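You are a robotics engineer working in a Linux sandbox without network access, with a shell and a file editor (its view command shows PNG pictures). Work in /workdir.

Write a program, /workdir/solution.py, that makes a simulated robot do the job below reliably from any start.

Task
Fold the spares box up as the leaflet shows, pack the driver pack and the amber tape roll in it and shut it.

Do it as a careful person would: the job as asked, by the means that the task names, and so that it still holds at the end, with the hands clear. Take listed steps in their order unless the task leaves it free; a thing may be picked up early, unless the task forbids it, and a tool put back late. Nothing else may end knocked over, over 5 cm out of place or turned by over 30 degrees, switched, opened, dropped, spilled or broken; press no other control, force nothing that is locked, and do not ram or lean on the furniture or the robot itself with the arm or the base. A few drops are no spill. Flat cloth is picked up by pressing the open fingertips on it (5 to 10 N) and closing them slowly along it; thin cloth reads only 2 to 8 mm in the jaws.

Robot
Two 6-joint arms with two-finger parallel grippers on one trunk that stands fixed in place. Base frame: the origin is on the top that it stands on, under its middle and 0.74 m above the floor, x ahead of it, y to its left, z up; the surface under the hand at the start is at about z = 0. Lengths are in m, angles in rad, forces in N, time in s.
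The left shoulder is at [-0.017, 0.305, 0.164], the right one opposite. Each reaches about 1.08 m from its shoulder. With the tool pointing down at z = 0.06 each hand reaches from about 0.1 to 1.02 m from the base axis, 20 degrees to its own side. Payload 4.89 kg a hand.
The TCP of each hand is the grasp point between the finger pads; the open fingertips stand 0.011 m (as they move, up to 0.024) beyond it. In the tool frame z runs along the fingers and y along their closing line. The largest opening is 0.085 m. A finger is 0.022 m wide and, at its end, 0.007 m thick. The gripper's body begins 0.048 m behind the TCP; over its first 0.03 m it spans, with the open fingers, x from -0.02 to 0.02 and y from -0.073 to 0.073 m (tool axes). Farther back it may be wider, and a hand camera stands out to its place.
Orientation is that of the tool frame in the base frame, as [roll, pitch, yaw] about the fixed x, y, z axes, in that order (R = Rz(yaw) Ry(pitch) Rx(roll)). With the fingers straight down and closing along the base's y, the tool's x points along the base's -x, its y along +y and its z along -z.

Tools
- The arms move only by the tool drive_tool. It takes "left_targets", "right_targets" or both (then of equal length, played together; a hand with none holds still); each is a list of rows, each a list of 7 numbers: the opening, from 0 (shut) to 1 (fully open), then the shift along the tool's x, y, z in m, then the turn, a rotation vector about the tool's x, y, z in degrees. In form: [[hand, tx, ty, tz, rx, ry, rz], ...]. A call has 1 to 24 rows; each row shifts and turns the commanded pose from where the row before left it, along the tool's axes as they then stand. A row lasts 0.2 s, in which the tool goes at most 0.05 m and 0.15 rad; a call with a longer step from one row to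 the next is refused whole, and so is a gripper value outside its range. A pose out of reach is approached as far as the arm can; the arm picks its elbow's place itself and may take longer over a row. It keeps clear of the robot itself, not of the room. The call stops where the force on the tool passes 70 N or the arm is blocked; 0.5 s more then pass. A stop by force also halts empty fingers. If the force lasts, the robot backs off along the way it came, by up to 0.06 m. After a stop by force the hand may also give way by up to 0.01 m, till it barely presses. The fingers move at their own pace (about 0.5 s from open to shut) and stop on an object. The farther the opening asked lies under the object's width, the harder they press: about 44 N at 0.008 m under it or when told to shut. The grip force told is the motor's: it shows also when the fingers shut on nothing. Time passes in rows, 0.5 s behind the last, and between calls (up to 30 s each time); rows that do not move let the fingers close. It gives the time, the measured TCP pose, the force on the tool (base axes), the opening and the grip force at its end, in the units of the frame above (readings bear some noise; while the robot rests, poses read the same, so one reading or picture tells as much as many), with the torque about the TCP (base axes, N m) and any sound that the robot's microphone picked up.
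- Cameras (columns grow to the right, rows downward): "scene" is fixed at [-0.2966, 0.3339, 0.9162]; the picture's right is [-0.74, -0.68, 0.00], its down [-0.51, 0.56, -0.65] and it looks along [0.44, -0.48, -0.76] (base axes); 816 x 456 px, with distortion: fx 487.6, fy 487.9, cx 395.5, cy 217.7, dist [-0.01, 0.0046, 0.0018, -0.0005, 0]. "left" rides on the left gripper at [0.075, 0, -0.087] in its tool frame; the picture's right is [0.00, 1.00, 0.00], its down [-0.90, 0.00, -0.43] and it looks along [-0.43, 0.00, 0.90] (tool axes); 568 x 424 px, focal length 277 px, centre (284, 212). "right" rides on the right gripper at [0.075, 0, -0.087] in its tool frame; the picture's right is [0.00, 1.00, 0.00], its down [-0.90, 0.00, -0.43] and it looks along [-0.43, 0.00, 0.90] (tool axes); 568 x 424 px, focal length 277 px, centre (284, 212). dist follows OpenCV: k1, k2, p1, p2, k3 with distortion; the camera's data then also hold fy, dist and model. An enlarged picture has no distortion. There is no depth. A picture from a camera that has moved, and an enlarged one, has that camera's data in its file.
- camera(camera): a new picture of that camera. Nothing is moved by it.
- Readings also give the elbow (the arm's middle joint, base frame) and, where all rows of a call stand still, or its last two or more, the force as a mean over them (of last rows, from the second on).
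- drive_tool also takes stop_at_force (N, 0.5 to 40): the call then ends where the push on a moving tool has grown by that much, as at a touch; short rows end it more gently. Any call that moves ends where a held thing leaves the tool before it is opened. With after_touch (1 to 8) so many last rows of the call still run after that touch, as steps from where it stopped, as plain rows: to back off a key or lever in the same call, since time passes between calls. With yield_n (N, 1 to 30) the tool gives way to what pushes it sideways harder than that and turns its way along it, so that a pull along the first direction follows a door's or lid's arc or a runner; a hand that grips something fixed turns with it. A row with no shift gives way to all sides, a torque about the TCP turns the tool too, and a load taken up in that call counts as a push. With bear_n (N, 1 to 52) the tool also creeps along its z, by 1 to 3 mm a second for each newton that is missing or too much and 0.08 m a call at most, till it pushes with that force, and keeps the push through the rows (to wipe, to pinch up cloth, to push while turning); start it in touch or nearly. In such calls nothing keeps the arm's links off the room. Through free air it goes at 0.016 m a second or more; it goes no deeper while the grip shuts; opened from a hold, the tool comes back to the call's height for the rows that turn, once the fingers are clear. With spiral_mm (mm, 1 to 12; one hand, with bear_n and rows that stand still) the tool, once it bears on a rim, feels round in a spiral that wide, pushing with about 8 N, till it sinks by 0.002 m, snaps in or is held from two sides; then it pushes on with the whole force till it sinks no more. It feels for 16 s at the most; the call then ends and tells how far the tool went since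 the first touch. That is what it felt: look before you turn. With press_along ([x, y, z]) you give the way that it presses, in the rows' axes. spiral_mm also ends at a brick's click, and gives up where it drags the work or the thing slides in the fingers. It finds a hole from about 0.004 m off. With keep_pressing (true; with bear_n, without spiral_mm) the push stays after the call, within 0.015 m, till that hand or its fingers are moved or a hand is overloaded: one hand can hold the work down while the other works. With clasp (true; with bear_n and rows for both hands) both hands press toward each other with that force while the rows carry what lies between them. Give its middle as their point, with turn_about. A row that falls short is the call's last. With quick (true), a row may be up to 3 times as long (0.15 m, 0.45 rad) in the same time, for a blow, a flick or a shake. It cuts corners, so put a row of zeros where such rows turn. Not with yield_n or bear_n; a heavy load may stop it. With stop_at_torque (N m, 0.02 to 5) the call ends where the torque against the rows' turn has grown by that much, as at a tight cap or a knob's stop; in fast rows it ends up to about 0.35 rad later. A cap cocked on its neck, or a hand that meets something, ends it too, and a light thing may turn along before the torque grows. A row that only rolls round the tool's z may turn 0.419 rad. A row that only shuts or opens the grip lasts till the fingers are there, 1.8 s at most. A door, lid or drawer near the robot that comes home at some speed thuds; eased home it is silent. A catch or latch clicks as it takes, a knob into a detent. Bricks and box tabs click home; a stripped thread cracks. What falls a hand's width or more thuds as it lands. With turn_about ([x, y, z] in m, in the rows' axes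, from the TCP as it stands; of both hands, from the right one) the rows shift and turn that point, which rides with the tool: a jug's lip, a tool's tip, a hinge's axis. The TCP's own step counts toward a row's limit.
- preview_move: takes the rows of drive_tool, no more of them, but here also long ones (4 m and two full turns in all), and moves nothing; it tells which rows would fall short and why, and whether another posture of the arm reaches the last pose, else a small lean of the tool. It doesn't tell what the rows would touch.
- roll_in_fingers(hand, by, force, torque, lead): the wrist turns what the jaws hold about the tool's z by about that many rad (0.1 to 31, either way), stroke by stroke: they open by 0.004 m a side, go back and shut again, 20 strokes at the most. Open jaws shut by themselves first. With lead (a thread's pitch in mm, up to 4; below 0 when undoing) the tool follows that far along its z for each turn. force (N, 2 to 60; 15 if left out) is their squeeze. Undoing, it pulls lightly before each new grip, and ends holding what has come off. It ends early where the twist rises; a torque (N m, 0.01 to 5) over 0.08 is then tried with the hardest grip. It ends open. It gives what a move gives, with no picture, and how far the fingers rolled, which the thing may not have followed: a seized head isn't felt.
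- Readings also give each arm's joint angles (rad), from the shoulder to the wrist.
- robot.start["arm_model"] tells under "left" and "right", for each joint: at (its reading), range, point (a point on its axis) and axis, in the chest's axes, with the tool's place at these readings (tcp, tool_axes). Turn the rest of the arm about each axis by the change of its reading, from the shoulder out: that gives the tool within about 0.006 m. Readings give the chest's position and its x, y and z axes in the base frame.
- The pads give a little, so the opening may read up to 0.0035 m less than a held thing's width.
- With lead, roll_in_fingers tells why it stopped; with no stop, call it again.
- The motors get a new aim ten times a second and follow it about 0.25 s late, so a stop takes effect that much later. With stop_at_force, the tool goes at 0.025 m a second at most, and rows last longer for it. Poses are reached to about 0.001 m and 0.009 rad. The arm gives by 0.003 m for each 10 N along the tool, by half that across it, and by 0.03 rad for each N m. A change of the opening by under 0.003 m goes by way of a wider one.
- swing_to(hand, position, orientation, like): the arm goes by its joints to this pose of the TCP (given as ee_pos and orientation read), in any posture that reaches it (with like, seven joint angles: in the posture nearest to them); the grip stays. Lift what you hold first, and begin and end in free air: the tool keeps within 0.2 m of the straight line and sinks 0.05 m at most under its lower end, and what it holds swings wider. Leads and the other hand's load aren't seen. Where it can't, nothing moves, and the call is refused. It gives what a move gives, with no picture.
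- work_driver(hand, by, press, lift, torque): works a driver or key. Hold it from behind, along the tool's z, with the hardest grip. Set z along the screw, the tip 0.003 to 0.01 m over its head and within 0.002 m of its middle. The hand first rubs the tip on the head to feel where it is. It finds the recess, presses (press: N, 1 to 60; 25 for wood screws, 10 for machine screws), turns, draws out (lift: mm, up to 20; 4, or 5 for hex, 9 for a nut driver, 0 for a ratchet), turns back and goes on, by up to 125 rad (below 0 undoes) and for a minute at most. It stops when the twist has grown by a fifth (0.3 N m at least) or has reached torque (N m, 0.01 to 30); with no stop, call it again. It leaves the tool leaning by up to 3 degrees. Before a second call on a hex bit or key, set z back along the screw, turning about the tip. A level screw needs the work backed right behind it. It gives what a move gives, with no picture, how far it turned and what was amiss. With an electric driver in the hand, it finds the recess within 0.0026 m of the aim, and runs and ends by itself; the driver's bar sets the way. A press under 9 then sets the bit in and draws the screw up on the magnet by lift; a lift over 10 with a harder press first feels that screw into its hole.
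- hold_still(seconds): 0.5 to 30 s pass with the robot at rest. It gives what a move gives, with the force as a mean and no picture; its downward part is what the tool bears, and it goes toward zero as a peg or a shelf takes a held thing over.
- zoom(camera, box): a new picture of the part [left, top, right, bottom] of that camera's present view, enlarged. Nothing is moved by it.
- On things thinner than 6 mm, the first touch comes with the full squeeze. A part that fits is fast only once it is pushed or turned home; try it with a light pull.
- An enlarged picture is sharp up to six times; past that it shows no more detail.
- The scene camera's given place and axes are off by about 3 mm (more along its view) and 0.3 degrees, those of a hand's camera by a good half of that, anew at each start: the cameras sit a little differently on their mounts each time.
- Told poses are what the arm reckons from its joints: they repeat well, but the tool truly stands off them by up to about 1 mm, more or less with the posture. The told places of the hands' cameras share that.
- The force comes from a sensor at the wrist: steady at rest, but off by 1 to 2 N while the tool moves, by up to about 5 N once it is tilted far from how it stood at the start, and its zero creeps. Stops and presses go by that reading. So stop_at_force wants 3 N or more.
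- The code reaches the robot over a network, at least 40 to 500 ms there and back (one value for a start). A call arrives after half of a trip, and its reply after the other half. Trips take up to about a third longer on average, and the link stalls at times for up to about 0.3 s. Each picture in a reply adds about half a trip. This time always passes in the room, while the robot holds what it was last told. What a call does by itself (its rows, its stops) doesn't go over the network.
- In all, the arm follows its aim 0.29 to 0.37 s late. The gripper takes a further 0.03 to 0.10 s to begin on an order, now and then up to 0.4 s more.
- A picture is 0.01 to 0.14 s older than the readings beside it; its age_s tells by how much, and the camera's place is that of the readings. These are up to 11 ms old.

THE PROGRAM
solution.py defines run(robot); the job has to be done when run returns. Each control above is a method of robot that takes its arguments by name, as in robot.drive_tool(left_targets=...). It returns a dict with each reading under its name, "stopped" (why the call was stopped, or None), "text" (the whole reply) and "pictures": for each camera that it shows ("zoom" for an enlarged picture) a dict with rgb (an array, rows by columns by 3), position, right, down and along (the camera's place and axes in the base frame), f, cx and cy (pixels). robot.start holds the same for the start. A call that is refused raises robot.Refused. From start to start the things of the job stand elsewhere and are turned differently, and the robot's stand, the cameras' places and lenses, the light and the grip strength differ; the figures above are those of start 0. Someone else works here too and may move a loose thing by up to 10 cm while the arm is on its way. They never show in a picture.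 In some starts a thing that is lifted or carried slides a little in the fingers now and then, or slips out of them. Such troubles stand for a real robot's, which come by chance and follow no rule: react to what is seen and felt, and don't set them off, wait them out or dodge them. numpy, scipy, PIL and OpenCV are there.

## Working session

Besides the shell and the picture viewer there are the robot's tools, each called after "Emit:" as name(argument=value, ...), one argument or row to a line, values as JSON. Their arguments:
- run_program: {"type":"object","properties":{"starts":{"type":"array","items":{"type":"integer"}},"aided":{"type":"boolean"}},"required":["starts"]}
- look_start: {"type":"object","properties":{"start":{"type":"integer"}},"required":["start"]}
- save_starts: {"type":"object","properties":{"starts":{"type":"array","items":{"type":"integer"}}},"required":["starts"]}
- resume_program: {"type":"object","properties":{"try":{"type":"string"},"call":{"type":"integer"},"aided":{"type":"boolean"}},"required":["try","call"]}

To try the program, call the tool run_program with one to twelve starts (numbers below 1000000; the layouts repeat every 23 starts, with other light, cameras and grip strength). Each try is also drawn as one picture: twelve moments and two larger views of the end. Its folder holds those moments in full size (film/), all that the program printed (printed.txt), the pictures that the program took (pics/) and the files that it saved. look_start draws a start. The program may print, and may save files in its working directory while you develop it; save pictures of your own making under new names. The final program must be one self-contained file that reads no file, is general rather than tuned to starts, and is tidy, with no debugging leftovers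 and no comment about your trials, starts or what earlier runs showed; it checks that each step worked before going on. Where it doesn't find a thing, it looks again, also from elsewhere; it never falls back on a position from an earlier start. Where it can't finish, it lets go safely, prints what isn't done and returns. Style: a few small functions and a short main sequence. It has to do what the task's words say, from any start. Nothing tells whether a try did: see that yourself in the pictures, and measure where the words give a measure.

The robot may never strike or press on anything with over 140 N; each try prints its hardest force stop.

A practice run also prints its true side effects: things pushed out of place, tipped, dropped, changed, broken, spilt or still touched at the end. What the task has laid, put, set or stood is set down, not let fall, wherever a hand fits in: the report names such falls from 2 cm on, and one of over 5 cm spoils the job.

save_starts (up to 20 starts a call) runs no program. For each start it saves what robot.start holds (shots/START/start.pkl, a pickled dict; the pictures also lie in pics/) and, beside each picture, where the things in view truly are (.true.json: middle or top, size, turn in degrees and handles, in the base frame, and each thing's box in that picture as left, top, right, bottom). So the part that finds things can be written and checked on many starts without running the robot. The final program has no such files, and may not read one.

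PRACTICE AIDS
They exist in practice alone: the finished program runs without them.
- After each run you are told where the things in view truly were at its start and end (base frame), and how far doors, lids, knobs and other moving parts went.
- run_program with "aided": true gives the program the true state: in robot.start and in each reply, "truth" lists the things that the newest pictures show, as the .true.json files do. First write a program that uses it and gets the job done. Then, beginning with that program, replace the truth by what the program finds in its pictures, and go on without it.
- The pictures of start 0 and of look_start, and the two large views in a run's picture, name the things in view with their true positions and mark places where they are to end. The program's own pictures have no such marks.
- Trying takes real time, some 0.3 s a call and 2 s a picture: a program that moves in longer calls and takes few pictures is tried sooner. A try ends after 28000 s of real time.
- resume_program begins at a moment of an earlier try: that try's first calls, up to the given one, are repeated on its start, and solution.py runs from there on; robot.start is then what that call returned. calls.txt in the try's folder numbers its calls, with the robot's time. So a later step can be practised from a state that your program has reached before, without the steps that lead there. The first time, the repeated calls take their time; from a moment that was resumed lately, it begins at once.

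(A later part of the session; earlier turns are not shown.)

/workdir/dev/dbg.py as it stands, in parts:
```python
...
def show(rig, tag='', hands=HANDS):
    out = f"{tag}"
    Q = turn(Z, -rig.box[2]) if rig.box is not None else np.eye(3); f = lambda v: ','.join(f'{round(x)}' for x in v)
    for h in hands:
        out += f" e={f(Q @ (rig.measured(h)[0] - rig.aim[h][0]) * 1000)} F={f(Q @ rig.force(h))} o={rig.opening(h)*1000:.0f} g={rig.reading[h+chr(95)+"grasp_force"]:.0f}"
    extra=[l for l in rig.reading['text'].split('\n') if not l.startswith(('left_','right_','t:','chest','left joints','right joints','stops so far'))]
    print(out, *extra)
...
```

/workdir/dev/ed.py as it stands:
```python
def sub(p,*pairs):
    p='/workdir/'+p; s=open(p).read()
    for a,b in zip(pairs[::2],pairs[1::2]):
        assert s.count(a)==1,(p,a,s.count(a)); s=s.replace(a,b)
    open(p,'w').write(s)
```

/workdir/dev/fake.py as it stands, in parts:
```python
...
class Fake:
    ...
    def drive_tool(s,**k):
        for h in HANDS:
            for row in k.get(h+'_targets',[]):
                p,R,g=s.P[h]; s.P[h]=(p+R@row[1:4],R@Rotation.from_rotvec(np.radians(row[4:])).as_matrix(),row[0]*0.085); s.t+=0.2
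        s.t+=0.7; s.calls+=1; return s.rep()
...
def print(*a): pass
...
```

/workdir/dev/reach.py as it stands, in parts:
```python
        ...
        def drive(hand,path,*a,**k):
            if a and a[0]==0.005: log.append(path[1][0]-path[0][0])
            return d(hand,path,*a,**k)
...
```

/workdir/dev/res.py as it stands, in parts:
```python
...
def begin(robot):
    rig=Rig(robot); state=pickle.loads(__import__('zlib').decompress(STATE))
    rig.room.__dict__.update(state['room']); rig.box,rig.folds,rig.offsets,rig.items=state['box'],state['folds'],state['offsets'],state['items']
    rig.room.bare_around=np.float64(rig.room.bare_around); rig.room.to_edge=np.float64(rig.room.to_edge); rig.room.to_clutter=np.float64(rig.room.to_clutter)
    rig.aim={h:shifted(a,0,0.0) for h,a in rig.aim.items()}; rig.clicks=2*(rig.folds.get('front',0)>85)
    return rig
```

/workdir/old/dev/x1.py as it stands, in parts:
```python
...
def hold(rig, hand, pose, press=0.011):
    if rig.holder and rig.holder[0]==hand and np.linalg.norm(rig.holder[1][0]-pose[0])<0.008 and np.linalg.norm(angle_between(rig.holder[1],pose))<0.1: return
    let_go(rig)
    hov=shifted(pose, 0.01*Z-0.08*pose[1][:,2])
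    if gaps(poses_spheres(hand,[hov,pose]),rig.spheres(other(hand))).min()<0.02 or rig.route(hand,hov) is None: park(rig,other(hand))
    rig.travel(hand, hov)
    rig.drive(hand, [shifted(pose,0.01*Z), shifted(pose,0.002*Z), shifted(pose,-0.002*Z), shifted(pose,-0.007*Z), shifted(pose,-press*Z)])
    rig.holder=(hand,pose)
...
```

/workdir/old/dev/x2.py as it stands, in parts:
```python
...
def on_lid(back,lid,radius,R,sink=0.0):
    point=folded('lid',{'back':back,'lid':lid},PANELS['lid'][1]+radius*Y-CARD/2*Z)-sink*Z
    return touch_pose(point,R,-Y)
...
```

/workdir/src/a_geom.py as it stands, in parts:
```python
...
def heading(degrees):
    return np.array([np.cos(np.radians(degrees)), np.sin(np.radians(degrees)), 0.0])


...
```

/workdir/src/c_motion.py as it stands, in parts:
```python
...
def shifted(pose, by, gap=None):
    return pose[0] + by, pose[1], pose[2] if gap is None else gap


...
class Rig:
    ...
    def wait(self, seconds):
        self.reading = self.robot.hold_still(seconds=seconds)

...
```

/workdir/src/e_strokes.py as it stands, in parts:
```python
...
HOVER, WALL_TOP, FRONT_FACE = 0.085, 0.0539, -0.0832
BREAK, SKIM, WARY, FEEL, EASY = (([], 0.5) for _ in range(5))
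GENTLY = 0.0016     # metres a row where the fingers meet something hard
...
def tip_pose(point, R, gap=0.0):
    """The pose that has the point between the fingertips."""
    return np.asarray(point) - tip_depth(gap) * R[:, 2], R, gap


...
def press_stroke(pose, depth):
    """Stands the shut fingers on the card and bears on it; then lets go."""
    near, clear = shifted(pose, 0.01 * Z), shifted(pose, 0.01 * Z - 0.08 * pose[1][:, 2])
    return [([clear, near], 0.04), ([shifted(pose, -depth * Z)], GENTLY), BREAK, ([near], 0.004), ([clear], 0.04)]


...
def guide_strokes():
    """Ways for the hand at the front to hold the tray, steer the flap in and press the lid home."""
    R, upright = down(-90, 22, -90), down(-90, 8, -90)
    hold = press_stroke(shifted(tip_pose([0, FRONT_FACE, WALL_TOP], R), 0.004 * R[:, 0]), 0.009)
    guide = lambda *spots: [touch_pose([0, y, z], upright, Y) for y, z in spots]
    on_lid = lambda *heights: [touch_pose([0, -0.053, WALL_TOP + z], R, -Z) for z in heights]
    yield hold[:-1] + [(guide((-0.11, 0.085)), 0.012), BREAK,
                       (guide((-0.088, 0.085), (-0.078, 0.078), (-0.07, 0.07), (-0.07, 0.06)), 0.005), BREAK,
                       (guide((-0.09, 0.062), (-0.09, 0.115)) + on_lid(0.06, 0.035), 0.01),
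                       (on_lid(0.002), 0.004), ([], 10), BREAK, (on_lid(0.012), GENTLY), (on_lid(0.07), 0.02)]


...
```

View /workdir/runs/116_start85/film.png

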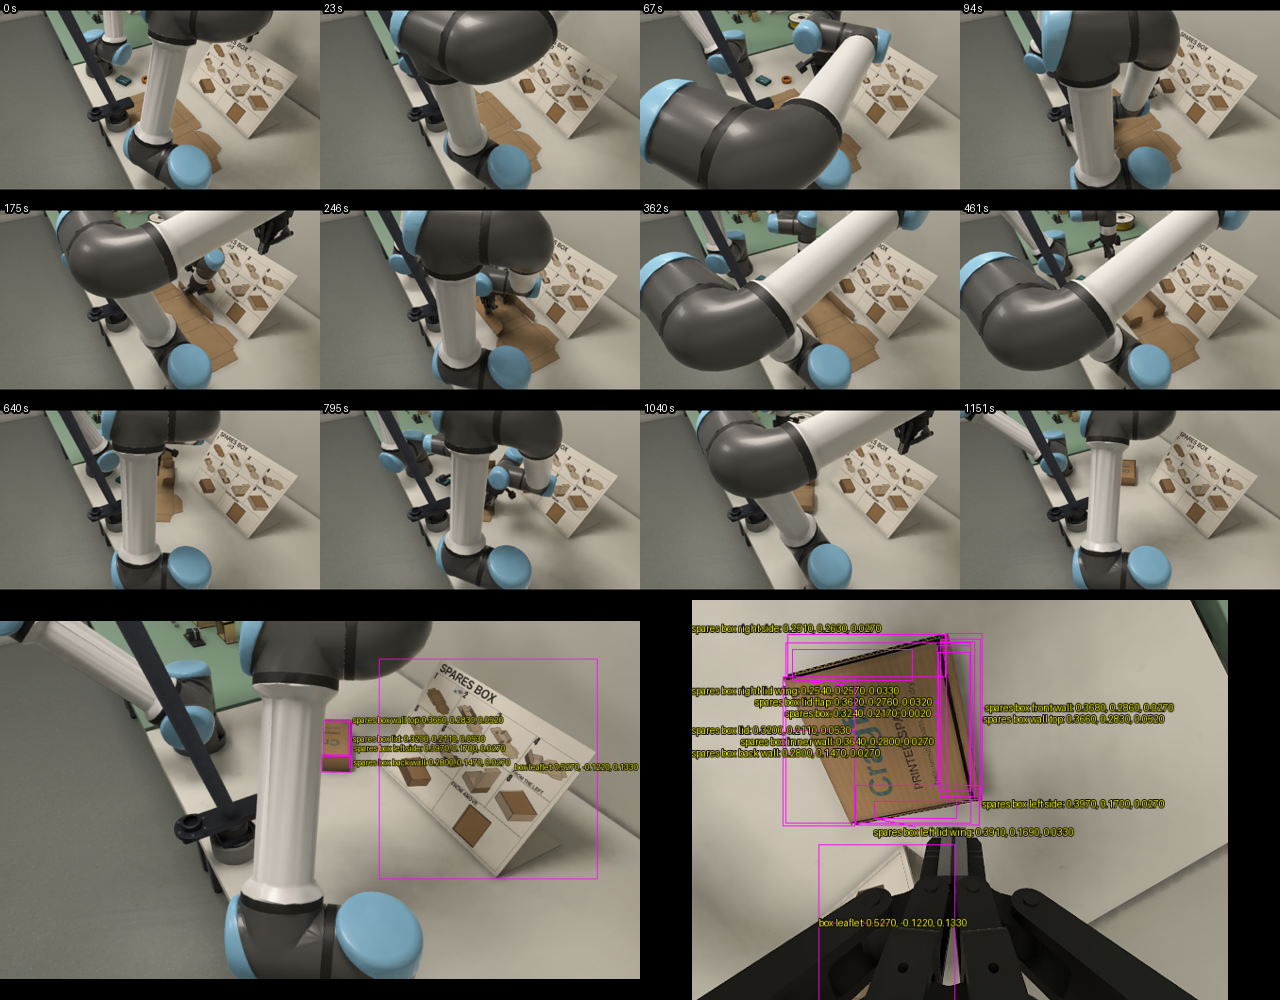

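```bash
cd /workdir && awk '$2>1085 && $2<1115' runs/116_start85/calls.txt | cut -c1-220; cat dev/dbg.py | head -70; grep -h "passed its limit" runs/11[0-6]_*/log.txt | cut -c1-140
```

```text
455 1086.9 s drive_tool
456 1088.8 s drive_tool
457 1094.6 s drive_tool
458 1098.1 s drive_tool
459 1101.4 s drive_tool
460 1102.7 s hold_still
461 1104.1 s drive_tool
462 1106.6 s drive_tool
463 1108.4 s drive_tool
464 1110.1 s drive_tool
465 1113.8 s drive_tool


# ---- development aids
import builtins, time, pickle
from PIL import Image
np.set_printoptions(precision=4, suppress=True, linewidth=200)
def print(*a):
    with open('log.txt', 'a') as f: builtins.print(*a, file=f)
TRUTH = {}
NAMES = {'side-':'left side','side+':'right side','front ear-':'left front ear','front ear+':'right front ear','back ear-':'left back ear','back ear+':'right back ear','front':'front wall','rim':'wall top','inner':'inner wall','back':'back wall','lid':'lid','wing-':'left lid wing','wing+':'right lid wing','flap':'lid flap'}
SHORT = dict(zip(NAMES,'S- S+ FE- FE+ BE- BE+ FR RIM IN BK LID W- W+ FL'.split()))
def note(rep):
    for t in TRUTH.values(): t['old']=1
    for t in rep.get('truth') or []: TRUTH[t['name']] = dict(t)
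    return rep
def true_folds():
    return {k: TRUTH['spares box '+n]['now'] for k, n in NAMES.items() if 'spares box '+n in TRUTH}
def true_box():
    t = TRUTH['spares box']; return np.array([*t['centre'][:2], t['yaw']])
def true_leaflet():
    t = TRUTH.get('box leaflet')
    return None if t is None else np.array([*place((*t['centre'][:2], t['yaw']), [0, -0.0965, 0])[:2], t['yaw']])
LASTF={}
def peek(rig, cam, tag='', save=None, full=False):
    rep = note(rig.robot.camera(camera=cam))
    if save: Image.fromarray(rep['pictures'][cam]['rgb']).save(save + '.png')
    if 'spares box' in TRUTH:
        f=true_folds()
        b=tuple(true_box()); print(f'   <{tag}>', *(b if b!=LASTF.get('b') else ()), LASTF.update(b=b) or TRUTH['spares box']['tilt'] or '', ' '.join(f"{SHORT[k]}={v:.0f}{'?' if TRUTH['spares box '+NAMES[k]].get('old') else ''}" for k, v in f.items() if full or abs(v-LASTF.get(k,0)) > 0.9))
        LASTF.update({k:v for k,v in f.items() if full or abs(v-LASTF.get(k,0))>0.9})
    return rep['pictures'][cam]
def closeup(rig, name, pt=(0,0,0.03), size=0.16):
    p=rig.robot.start['pictures'].get('scene') or rig.robot.camera(camera='scene')['pictures']['scene']
    d=place(rig.box,pt)-np.array(p['position']); z=d@p['along']; u=p['cx']+p['f']*(d@p['right'])/z; v=p['cy']+p['f']*(d@p['down'])/z; r=p['f']*size/z
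    rep=note(rig.robot.zoom(camera='scene',box=[int(max(0,u-1.3*r)),int(max(0,v-r*.75)),int(min(815,u+1.3*r)),int(min(455,v+r*.75))]))
    Image.fromarray(rep['pictures']['zoom']['rgb']).save(name+'.png')
def show(rig, tag='', hands=HANDS):
    out = f"{tag}"
    Q = turn(Z, -rig.box[2]) if rig.box is not None else np.eye(3); f = lambda v: ','.join(f'{round(x)}' for x in v)
    for h in hands:
        out += f" e={f(Q @ (rig.measured(h)[0] - rig.aim[h][0]) * 1000)} F={f(Q @ rig.force(h))} o={rig.opening(h)*1000:.0f} g={rig.reading[h+chr(95)+"grasp_force"]:.0f}"
    extra=[l for l in rig.reading['text'].split('\n') if not l.startswith(('left_','right_','t:','chest','left joints','right joints','stops so far'))]
    print(out, *extra)
RIGS=[]
NSHOT=[0]
def keep(rig, cam, tag=''):
    rep=note(rig.robot.camera(camera=cam)); pic=dict(rep['pictures'][cam]); out=dict(pic)
    out['rgb']=cv2.imencode('.png',pic['rgb'])[1]; out['cam']=cam; out['tag']=tag
    out['reading']={k:v for k,v in rig.reading.items() if k not in ('pictures','text','truth')}; out['truth']={k:dict(v) for k,v in TRUTH.items()}; out['folds']=dict(rig.folds); out['box']=rig.box
    pickle.dump(out,open(f'p{NSHOT[0]:03d}.pkl','wb')); NSHOT[0]+=1
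    return pic
    ! t=1086 left stopped in row 4 (left hand): the force on the tool passed its limit a [0.4297 0.3565 0.0738]
    ! t=1038 left stopped in row 4 (left hand): the force on the tool passed its limit a [0.3807 0.2889 0.0735]
    ! t=848 left stopped in row 9 (left hand): the force on the tool passed its limit a [0.1209 0.1201 0.0238]
    ! t=779 left stopped in row 7 (left hand): the force on the tool passed its limit a [0.0936 0.1137 0.0253]
    ! t=936 left stopped in row 3 (left hand): the force on the tool passed its limit a [0.3128 0.1953 0.0737]
    ! t=468 left stopped in row 10 (left hand): the force on the tool passed its limit  [0.2027 0.1299 0.0242]
    ! t=999 left stopped in row 4 (left hand): the force on the tool passed its limit a [0.368  0.3138 0.0743]
    ! t=1013 left stopped in row 4 (left hand): the force on the tool passed its limit a [0.4345 0.1934 0.074 ]
    ! t=992 left stopped in row 4 (left hand): the force on the tool passed its limit a [0.4258 0.2891 0.0745]
    ! t=278 left stopped in row 4 (left hand): the force on the tool passed its limit a [ 0.1404 -0.0101  0.0296]
    ! t=1104 left stopped in row 3 (left hand): the force on the tool passed its limit a [0.374  0.2962 0.0744]
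```

```bash
cd /workdir/dev && cat > t4.py <<'EOF'

def _run(robot):
    rig=begin(robot); h='left'; show(rig,'start')
    R=rig.aim[h][1]
    for rows in [[[0,*np.round(R.T@Z*0.0038,4).tolist(),0,0,0]]*5]:
        rig.reading=robot.drive_tool(left_targets=rows); show(rig,'up')
EOF
./b spy state res t4
```

```text
(no output)
```

Emit:
resume_program(
  try="116_start85",
  call=460,
)

```text
start 85: the program ran to its end; ended at 1104 s after 1 calls; force stops 1, the hardest at 70 N; side effects: spares box roll is still touched; spares box lid is still touched; picture: runs/117_start85/film.png
truly, at the start (base frame, m): spares box middle [0.175, -0.055, 0.002], turned -178.0 degrees; driver pack middle [0.136, 0.26, 0.009], turned 115.0 degrees; amber tape roll middle [0.246, 0.208, 0.008], turned 70.0 degrees; box leaflet middle [0.527, -0.122, 0.133], turned -91.0 degrees; spares box left side middle [0.287, -0.052, 0.002], turned to 0.0 degrees (shut 90.0, open 0.0); spares box left back ear middle [0.289, -0.159, 0.002], turned to 0.0 degrees (shut 90.0, open 0.0)
truly, at the end (base frame, m): spares box middle [0.323, 0.216, 0.002], turned 148.0 degrees; spares box inside top [0.322, 0.214, 0.003], turned 148.0 degrees; amber tape roll middle [0.357, 0.195, 0.011], turned 57.0 degrees; spares box wall top middle [0.365, 0.282, 0.052], turned to 93.0 degrees (shut 90.0, open 0.0); spares box lid middle [0.313, 0.2, 0.097], turned to 54.5 degrees (shut 90.0, open 0.0); spares box front wall middle [0.367, 0.285, 0.027], turned to 89.5 degrees (shut 90.0, open 0.0); spares box inner wall middle [0.363, 0.279, 0.027], turned to 86.1 degrees (shut 90.0, open 0.0); spares box lid flap middle [0.356, 0.267, 0.128], turned to 70.5 degrees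 (shut 90.0, open 0.0); spares box back wall middle [0.28, 0.147, 0.027], turned to 90.5 degrees (shut 90.0, open 0.0); spares box right lid wing middle [0.253, 0.255, 0.082], turned to 95.6 degrees (shut 90.0, open 0.0); spares box left lid wing middle [0.39, 0.168, 0.082], turned to 89.9 degrees (shut 90.0, open 0.0); spares box right back ear middle [0.232, 0.181, 0.027], turned to 90.0 degrees (shut 90.0, open 0.0); spares box left back ear middle [0.33, 0.119, 0.027], turned to 90.1 degrees (shut 90.0, open 0.0); spares box right side middle [0.25, 0.262, 0.027], turned to 89.7 degrees (shut 90.0, open 0.0); spares box left side middle [0.396, 0.169, 0.027], turned to 89.7 degrees (shut 90.0, open 0.0); box leaflet middle [0.527, -0.122, 0.133], turned -91.0 degrees
truly, parts that move: spares box left side turns from 90 (shut) to 0 (open) degrees: 0 at the start, 0 to 89.7 on the way, 89.7 at the end; spares box left back ear turns from 90 (shut) to 0 (open) degrees: 0 at the start, 0 to 90.1 on the way, 90.1 at the end; spares box wall top turns from 90 (shut) to 0 (open) degrees: 93.4 at the start, 93 to 93.4 on the way, 93 at the end; spares box lid flap turns from 90 (shut) to 0 (open) degrees: 70 at the start, 70 to 71 on the way, 70.5 at the end; spares box right lid wing turns from 90 (shut) to 0 (open) degrees: 95.6 at the start, 95.6 to 95.6 on the way, 95.6 at the end; spares box inner wall turns from 90 (shut) to 0 (open) degrees: 85.8 at the start, 85.8 to 86.1 on the way, 86.1 at the end; spares box front wall turns from 90 (shut) to 0 (open) degrees: 89.5 at the start, 89.4 to 90.5 on the way, 89.5 at the end; spares box lid turns from 90 (shut) to 0 (open) degrees: -2.6 at the start, -2.6 to 54.5 on the way, 54.5 at the end
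```

```bash
cd /workdir && cat runs/117_start85/log.txt
```

```text
start e=0,0,0 F=2,-5,25 o=0 g=26 e=0,0,0 F=-1,1,2 o=0 g=26
    ! t=1104 left stopped in row 3 (left hand): the force on the tool passed its limit a [0.374  0.2959 0.0742]
up e=1,1,1 F=1,-2,1 o=0 g=26 e=0,0,0 F=-1,1,1 o=0 g=26 stopped in row 3 (left hand): the force on the tool passed its limit at 70 N (the readings are from after the stop); the commanded pose is now the measured one
end t 1104.1 cpu 1
```

```bash
cd /workdir/dev && cat > t4.py <<'EOF'

def _run(robot):
    rig=begin(robot); h='left'; show(rig,'start')
    low=shifted(rig.aim[h],-0.008*Z); near=shifted(low,0.019*Z)
    for k,step in enumerate([0.0016,0.004,0.0016,0.004,0.019,0.004,0.019,0.008,0.001,0.004,0.008,0.0025]):
        print('step',step); rig.drive(h,[near],step); rig.drive(h,[low],GENTLY); rig.wait(4); show(rig,'down',[h])
EOF
./b spy state res t4
```

```text
(no output)
```

Emit:
resume_program(
  try="116_start85",
  call=460,
)

```text
start 85: the program ran to its end; ended at 1230 s after 37 calls; force stops 1, the hardest at 70 N; side effects: spares box front is still touched; spares box roll is still touched; spares box lid is still touched; picture: runs/118_start85/film.png
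truly, at the start (base frame, m): spares box middle [0.175, -0.055, 0.002], turned -178.0 degrees; driver pack middle [0.136, 0.26, 0.009], turned 115.0 degrees; amber tape roll middle [0.246, 0.208, 0.008], turned 70.0 degrees; box leaflet middle [0.527, -0.122, 0.133], turned -91.0 degrees; spares box left side middle [0.287, -0.052, 0.002], turned to 0.0 degrees (shut 90.0, open 0.0); spares box left back ear middle [0.289, -0.159, 0.002], turned to 0.0 degrees (shut 90.0, open 0.0)
truly, at the end (base frame, m): spares box middle [0.333, 0.222, 0.003], turned 147.0 degrees; driver pack middle [0.301, 0.233, 0.014], turned 147.0 degrees; amber tape roll middle [0.366, 0.2, 0.013], turned 57.0 degrees; spares box wall top middle [0.376, 0.288, 0.052], turned to 93.0 degrees (shut 90.0, open 0.0); spares box lid middle [0.322, 0.205, 0.104], turned to 49.4 degrees (shut 90.0, open 0.0); spares box front wall middle [0.378, 0.291, 0.027], turned to 89.4 degrees (shut 90.0, open 0.0); spares box back wall middle [0.289, 0.154, 0.031], turned to 90.5 degrees (shut 90.0, open 0.0); spares box right lid wing middle [0.263, 0.261, 0.091], turned to 95.5 degrees (shut 90.0, open 0.0); spares box right back ear middle [0.242, 0.188, 0.031], turned to 90.0 degrees (shut 90.0, open 0.0); spares box left back ear middle [0.339, 0.125, 0.031], turned to 90.0 degrees (shut 90.0, open 0.0); spares box left lid wing middle [0.399, 0.172, 0.091], turned to 89.9 degrees (shut 90.0, open 0.0); spares box right side middle [0.261, 0.269, 0.029], turned to 89.6 degrees (shut 90.0, open 0.0); spares box left side middle [0.406, 0.175, 0.029], turned to 89.6 degrees (shut 90.0, open 0.0); box leaflet middle [0.527, -0.122, 0.133], turned -91.0 degrees
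truly, parts that move: spares box left side turns from 90 (shut) to 0 (open) degrees: 0 at the start, 0 to 89.7 on the way, 89.6 at the end; spares box left back ear turns from 90 (shut) to 0 (open) degrees: 0 at the start, 0 to 90.1 on the way, 90 at the end; spares box wall top turns from 90 (shut) to 0 (open) degrees: 93.2 at the start, 93 to 93.2 on the way, 93 at the end; spares box lid turns from 90 (shut) to 0 (open) degrees: 54.3 at the start, 49.1 to 54.5 on the way, 49.4 at the end; spares box front wall turns from 90 (shut) to 0 (open) degrees: 90.5 at the start, 89.4 to 90.5 on the way, 89.4 at the end; spares box back wall turns from 90 (shut) to 0 (open) degrees: 90.5 at the start, 90.5 to 90.5 on the way, 90.5 at the end; spares box right lid wing turns from 90 (shut) to 0 (open) degrees: 95.6 at the start, 95.5 to 95.6 on the way, 95.5 at the end; spares box left lid wing turns from 90 (shut) to 0 (open) degrees: 89.9 at the start, 89.9 to 89.9 on the way, 89.9 at the end
```

```bash
cd /workdir && cat runs/118_start85/log.txt
```

```text
start e=0,0,0 F=2,-5,25 o=0 g=26 e=0,0,0 F=-1,1,2 o=0 g=26
step 0.0016
    ! t=1105 left stopped in row 7 (left hand): the force on the tool passed its limit a [0.3742 0.2954 0.0745]
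down e=0,-1,8 F=5,1,24 o=0 g=26
step 0.004
down e=0,-1,8 F=6,-1,27 o=0 g=26
step 0.0016
down e=0,-1,9 F=7,0,27 o=0 g=26
step 0.004
down e=0,-1,9 F=6,-1,27 o=0 g=26
step 0.019
down e=-1,-2,9 F=4,1,30 o=0 g=26
step 0.004
down e=0,-2,10 F=7,0,30 o=0 g=25
step 0.019
down e=0,-2,10 F=7,-1,30 o=0 g=26
step 0.008
down e=0,-2,11 F=7,1,34 o=0 g=25
step 0.001
down e=-1,-2,11 F=7,0,33 o=0 g=26
step 0.004
down e=0,-2,11 F=8,0,36 o=0 g=26
step 0.008
down e=-1,-3,12 F=7,-1,36 o=0 g=26
step 0.0025
down e=0,-2,12 F=7,-1,36 o=0 g=26
end t 1230.3 cpu 1
```

```bash
cd /workdir/dev && cat > t4.py <<'EOF'

def _run(robot):
    rig=begin(robot); h='left'; show(rig,'start')
    rig.aim[h]=low=shifted(rig.aim[h],-0.008*Z)
    for k in range(1,13):
        rig.drive(h,[shifted(low,k*0.001*Z)],0.004); show(rig,str(k))
EOF
./b spy state res t4
```

```text
(no output)
```

Emit:
resume_program(
  try="116_start85",
  call=460,
)

```text
start 85: the program ran to its end; ended at 1118 s after 13 calls; force stops 1, the hardest at 70 N; side effects: spares box lid is still touched; picture: runs/119_start85/film.png
truly, at the start (base frame, m): spares box middle [0.175, -0.055, 0.002], turned -178.0 degrees; driver pack middle [0.136, 0.26, 0.009], turned 115.0 degrees; amber tape roll middle [0.246, 0.208, 0.008], turned 70.0 degrees; box leaflet middle [0.527, -0.122, 0.133], turned -91.0 degrees; spares box left side middle [0.287, -0.052, 0.002], turned to 0.0 degrees (shut 90.0, open 0.0); spares box left back ear middle [0.289, -0.159, 0.002], turned to 0.0 degrees (shut 90.0, open 0.0)
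truly, at the end (base frame, m): spares box middle [0.323, 0.216, 0.002], turned 148.0 degrees; driver pack middle [0.292, 0.227, 0.012], turned 148.0 degrees; amber tape roll middle [0.357, 0.195, 0.011], turned 57.0 degrees; spares box wall top middle [0.366, 0.282, 0.052], turned to 93.0 degrees (shut 90.0, open 0.0); spares box lid middle [0.314, 0.2, 0.097], turned to 54.5 degrees (shut 90.0, open 0.0); spares box front wall middle [0.367, 0.285, 0.027], turned to 89.5 degrees (shut 90.0, open 0.0); spares box back wall middle [0.28, 0.147, 0.027], turned to 90.5 degrees (shut 90.0, open 0.0); spares box right lid wing middle [0.253, 0.255, 0.082], turned to 95.6 degrees (shut 90.0, open 0.0); spares box left lid wing middle [0.39, 0.168, 0.082], turned to 89.9 degrees (shut 90.0, open 0.0); spares box right back ear middle [0.232, 0.181, 0.027], turned to 90.0 degrees (shut 90.0, open 0.0); spares box left back ear middle [0.33, 0.119, 0.027], turned to 90.1 degrees (shut 90.0, open 0.0); spares box right side middle [0.25, 0.262, 0.027], turned to 89.7 degrees (shut 90.0, open 0.0); spares box left side middle [0.397, 0.169, 0.027], turned to 89.7 degrees (shut 90.0, open 0.0); box leaflet middle [0.527, -0.122, 0.133], turned -91.0 degrees
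truly, parts that move: spares box left side turns from 90 (shut) to 0 (open) degrees: 0 at the start, 0 to 89.7 on the way, 89.7 at the end; spares box left back ear turns from 90 (shut) to 0 (open) degrees: 0 at the start, 0 to 90.1 on the way, 90.1 at the end; spares box wall top turns from 90 (shut) to 0 (open) degrees: 93.2 at the start, 93 to 93.2 on the way, 93 at the end; spares box lid turns from 90 (shut) to 0 (open) degrees: 54.3 at the start, 54.3 to 54.7 on the way, 54.5 at the end; spares box front wall turns from 90 (shut) to 0 (open) degrees: 90.5 at the start, 89.4 to 90.5 on the way, 89.5 at the end; spares box back wall turns from 90 (shut) to 0 (open) degrees: 90.5 at the start, 90.5 to 90.5 on the way, 90.5 at the end; spares box right lid wing turns from 90 (shut) to 0 (open) degrees: 95.6 at the start, 95.6 to 95.6 on the way, 95.6 at the end; spares box left lid wing turns from 90 (shut) to 0 (open) degrees: 89.9 at the start, 89.9 to 89.9 on the way, 89.9 at the end
```

```bash
cd /workdir && cat runs/119_start85/log.txt
```

```text
start e=0,0,0 F=2,-5,25 o=0 g=26 e=0,0,0 F=-1,1,2 o=0 g=26
1 e=0,0,7 F=0,-6,22 o=0 g=25 e=0,0,0 F=-1,1,2 o=0 g=26
2 e=0,0,6 F=0,-7,18 o=0 g=26 e=0,0,0 F=-1,1,2 o=0 g=25
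3 e=0,0,5 F=2,-8,16 o=0 g=26 e=0,0,0 F=-1,0,2 o=0 g=26
4 e=0,0,4 F=-2,-5,12 o=0 g=26 e=0,0,0 F=-1,1,1 o=0 g=26
5 e=0,0,3 F=0,-6,10 o=0 g=26 e=0,0,0 F=-1,1,1 o=0 g=26
6 e=0,0,2 F=0,-7,7 o=0 g=26 e=0,0,0 F=-1,1,1 o=0 g=26
7 e=0,1,1 F=0,-6,4 o=0 g=26 e=0,0,0 F=-1,1,1 o=0 g=26
    ! t=1112 left stopped in row 1 (left hand): the force on the tool passed its limit a [0.3739 0.2956 0.0747]
8 e=0,0,1 F=2,-2,2 o=0 g=26 e=0,0,0 F=-1,1,1 o=0 g=26
9 e=0,0,0 F=1,-2,0 o=0 g=29 e=0,0,0 F=-1,1,1 o=0 g=26
10 e=0,1,0 F=1,-2,-1 o=0 g=29 e=0,0,0 F=-1,1,1 o=0 g=26
11 e=0,0,0 F=1,-2,-2 o=0 g=30 e=0,0,0 F=-1,1,1 o=0 g=25
12 e=0,0,0 F=1,-2,-2 o=0 g=29 e=0,0,0 F=-1,1,1 o=0 g=26
end t 1117.7 cpu 1
```

```bash
cd /workdir/dev && cat > t4.py <<'EOF'

def _run(robot):
    rig=begin(robot); h='left'; show(rig,'start')
    rig.aim[h]=low=shifted(rig.aim[h],-0.008*Z)
    rig.drive(h,[shifted(low,0.019*Z+0.005*heading(rig.box[2]-90))],0.004); show(rig,'up')
EOF
./b spy state res t4; for r in 111 114; do for d in ../runs/${r}_*; do grep -H "row [34] .*passed its limit.*0.07" $d/log.txt | cut -c1-50; done; done
```

```text
../runs/111_start71/log.txt:    ! t=1086 left stop
../runs/111_start79/log.txt:    ! t=1038 left stop
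../runs/114_start86/log.txt:    ! t=936 left stopp
../runs/114_start87/log.txt:    ! t=999 left stopp
../runs/114_start88/log.txt:    ! t=1013 left stop
../runs/114_start91/log.txt:    ! t=992 left stopp
```

Emit:
resume_program(
  try="116_start85",
  call=460,
)

```text
start 85: the program ran to its end; ended at 1105 s after 1 calls; force stops 0; side effects: spares box lid is still touched; picture: runs/120_start85/film.png
truly, at the start (base frame, m): spares box middle [0.175, -0.055, 0.002], turned -178.0 degrees; driver pack middle [0.136, 0.26, 0.009], turned 115.0 degrees; amber tape roll middle [0.246, 0.208, 0.008], turned 70.0 degrees; box leaflet middle [0.527, -0.122, 0.133], turned -91.0 degrees; spares box left side middle [0.287, -0.052, 0.002], turned to 0.0 degrees (shut 90.0, open 0.0); spares box left back ear middle [0.289, -0.159, 0.002], turned to 0.0 degrees (shut 90.0, open 0.0)
truly, at the end (base frame, m): spares box middle [0.324, 0.216, 0.002], turned 147.0 degrees; driver pack middle [0.292, 0.228, 0.012], turned 147.0 degrees; amber tape roll middle [0.357, 0.195, 0.011], turned 57.0 degrees; spares box lid middle [0.314, 0.201, 0.097], turned to 54.5 degrees (shut 90.0, open 0.0); spares box wall top middle [0.366, 0.282, 0.052], turned to 93.1 degrees (shut 90.0, open 0.0); spares box front wall middle [0.368, 0.285, 0.027], turned to 89.5 degrees (shut 90.0, open 0.0); spares box back wall middle [0.28, 0.147, 0.027], turned to 90.5 degrees (shut 90.0, open 0.0); spares box right lid wing middle [0.254, 0.255, 0.082], turned to 95.6 degrees (shut 90.0, open 0.0); spares box left lid wing middle [0.391, 0.168, 0.082], turned to 89.9 degrees (shut 90.0, open 0.0); spares box right back ear middle [0.233, 0.181, 0.027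], turned to 90.0 degrees (shut 90.0, open 0.0); spares box left back ear middle [0.331, 0.119, 0.027], turned to 90.1 degrees (shut 90.0, open 0.0); spares box right side middle [0.251, 0.263, 0.027], turned to 89.7 degrees (shut 90.0, open 0.0); spares box left side middle [0.397, 0.169, 0.027], turned to 89.7 degrees (shut 90.0, open 0.0); box leaflet middle [0.527, -0.122, 0.133], turned -91.0 degrees
truly, parts that move: spares box left side turns from 90 (shut) to 0 (open) degrees: 0 at the start, 0 to 89.7 on the way, 89.7 at the end; spares box left back ear turns from 90 (shut) to 0 (open) degrees: 0 at the start, 0 to 90.1 on the way, 90.1 at the end; spares box wall top turns from 90 (shut) to 0 (open) degrees: 93.2 at the start, 93.1 to 93.2 on the way, 93.1 at the end; spares box lid turns from 90 (shut) to 0 (open) degrees: 54.3 at the start, 54.3 to 54.5 on the way, 54.5 at the end; spares box front wall turns from 90 (shut) to 0 (open) degrees: 90.5 at the start, 89.5 to 90.5 on the way, 89.5 at the end; spares box back wall turns from 90 (shut) to 0 (open) degrees: 90.5 at the start, 90.5 to 90.5 on the way, 90.5 at the end; spares box right lid wing turns from 90 (shut) to 0 (open) degrees: 95.6 at the start, 95.6 to 95.6 on the way, 95.6 at the end; spares box left lid wing turns from 90 (shut) to 0 (open) degrees: 89.9 at the start, 89.9 to 89.9 on the way, 89.9 at the end
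```

```bash
cd /workdir && cat runs/120_start85/log.txt
```

```text
start e=0,0,0 F=2,-5,25 o=0 g=26 e=0,0,0 F=-1,1,2 o=0 g=26
up e=1,3,-1 F=1,-3,-2 o=0 g=29 e=0,0,0 F=-1,0,2 o=0 g=26
end t 1104.6 cpu 1
```

```bash
cd /workdir/dev && cat > /tmp/e2.py <<'EOF'
from ed import sub
sub('src/e_strokes.py','''    hold = press_stroke(shifted(tip_pose([0, FRONT_FACE, WALL_TOP], R), 0.004 * R[:, 0]), 0.009)
''','''    on_wall = shifted(tip_pose([0, FRONT_FACE, WALL_TOP], R), 0.004 * R[:, 0])
''','''    yield hold[:-1] + [(guide((-0.11, 0.085)), 0.012), BREAK,
                       (guide((-0.088, 0.085), (-0.078, 0.078), (-0.07, 0.07), (-0.07, 0.06)), 0.005), BREAK,
                       (guide((-0.09, 0.062), (-0.09, 0.115)) + on_lid(0.06, 0.035), 0.01),
                       (on_lid(0.002), 0.004), ([], 10), BREAK, (on_lid(0.012), GENTLY), (on_lid(0.07), 0.02)]
''','''    yield press_stroke(on_wall, 0.009)[:-2] + [
        ([shifted(on_wall, 0.01 * Z - 0.005 * Y)], 0.004), (guide((-0.11, 0.085)), 0.012), BREAK,
        (guide((-0.088, 0.085), (-0.078, 0.078), (-0.07, 0.07), (-0.07, 0.06)), 0.005), BREAK,
        (guide((-0.09, 0.062), (-0.09, 0.115)) + on_lid(0.06, 0.035), 0.01), (on_lid(0.002), 0.004), ([], 10), BREAK,
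        (on_lid(0.012), GENTLY), (on_lid(0.07), 0.02)]
''')
EOF
PYTHONPATH=. python3 /tmp/e2.py; export OMP_NUM_THREADS=1; time MOVE=1 timeout 570 python3 real.py "[1]" $(seq 69 91)
```

```text
70/1:ok s9 c3 cpu 25; 69/1:ok s10 c4 cpu 38; 71/1:ok s2 c3 cpu 19; 73/1:ok s1 c4 cpu 10; 72/1:ok s4 c3 cpu 24; 75/1:ok s2 c3 cpu 17; 74/1:ok s8 c6 cpu 30; 76/1:ok s4 c4 cpu 18; 77/1:ok s2 c5 cpu 20; 78/1:ok s3 c3 cpu 20; 79/1:ok s2 c5 cpu 16; 80/1:ok s4 c4 cpu 23; 81/1:ok s4 c4 cpu 21; 82/1:ok s3 c5 cpu 17; 83/1:ok s4 c2 cpu 25; 84/1:ok s1 c4 cpu 21; 85/1:ok s2 c3 cpu 19; 86/1:ok s2 c3 cpu 20; 87/1:ok s3 c3 cpu 24; 88/1:ok s2 c4 cpu 20; 89/1:ok s3 c3 cpu 21; 91/1:ok s1 c3 cpu 12; 90/1:ok s6 c6 cpu 32; 
real	4m12.387s
user	8m1.974s
sys	0m9.527s
```

```bash
cd /workdir/dev && ./b spy
```

```text
(no output)
```

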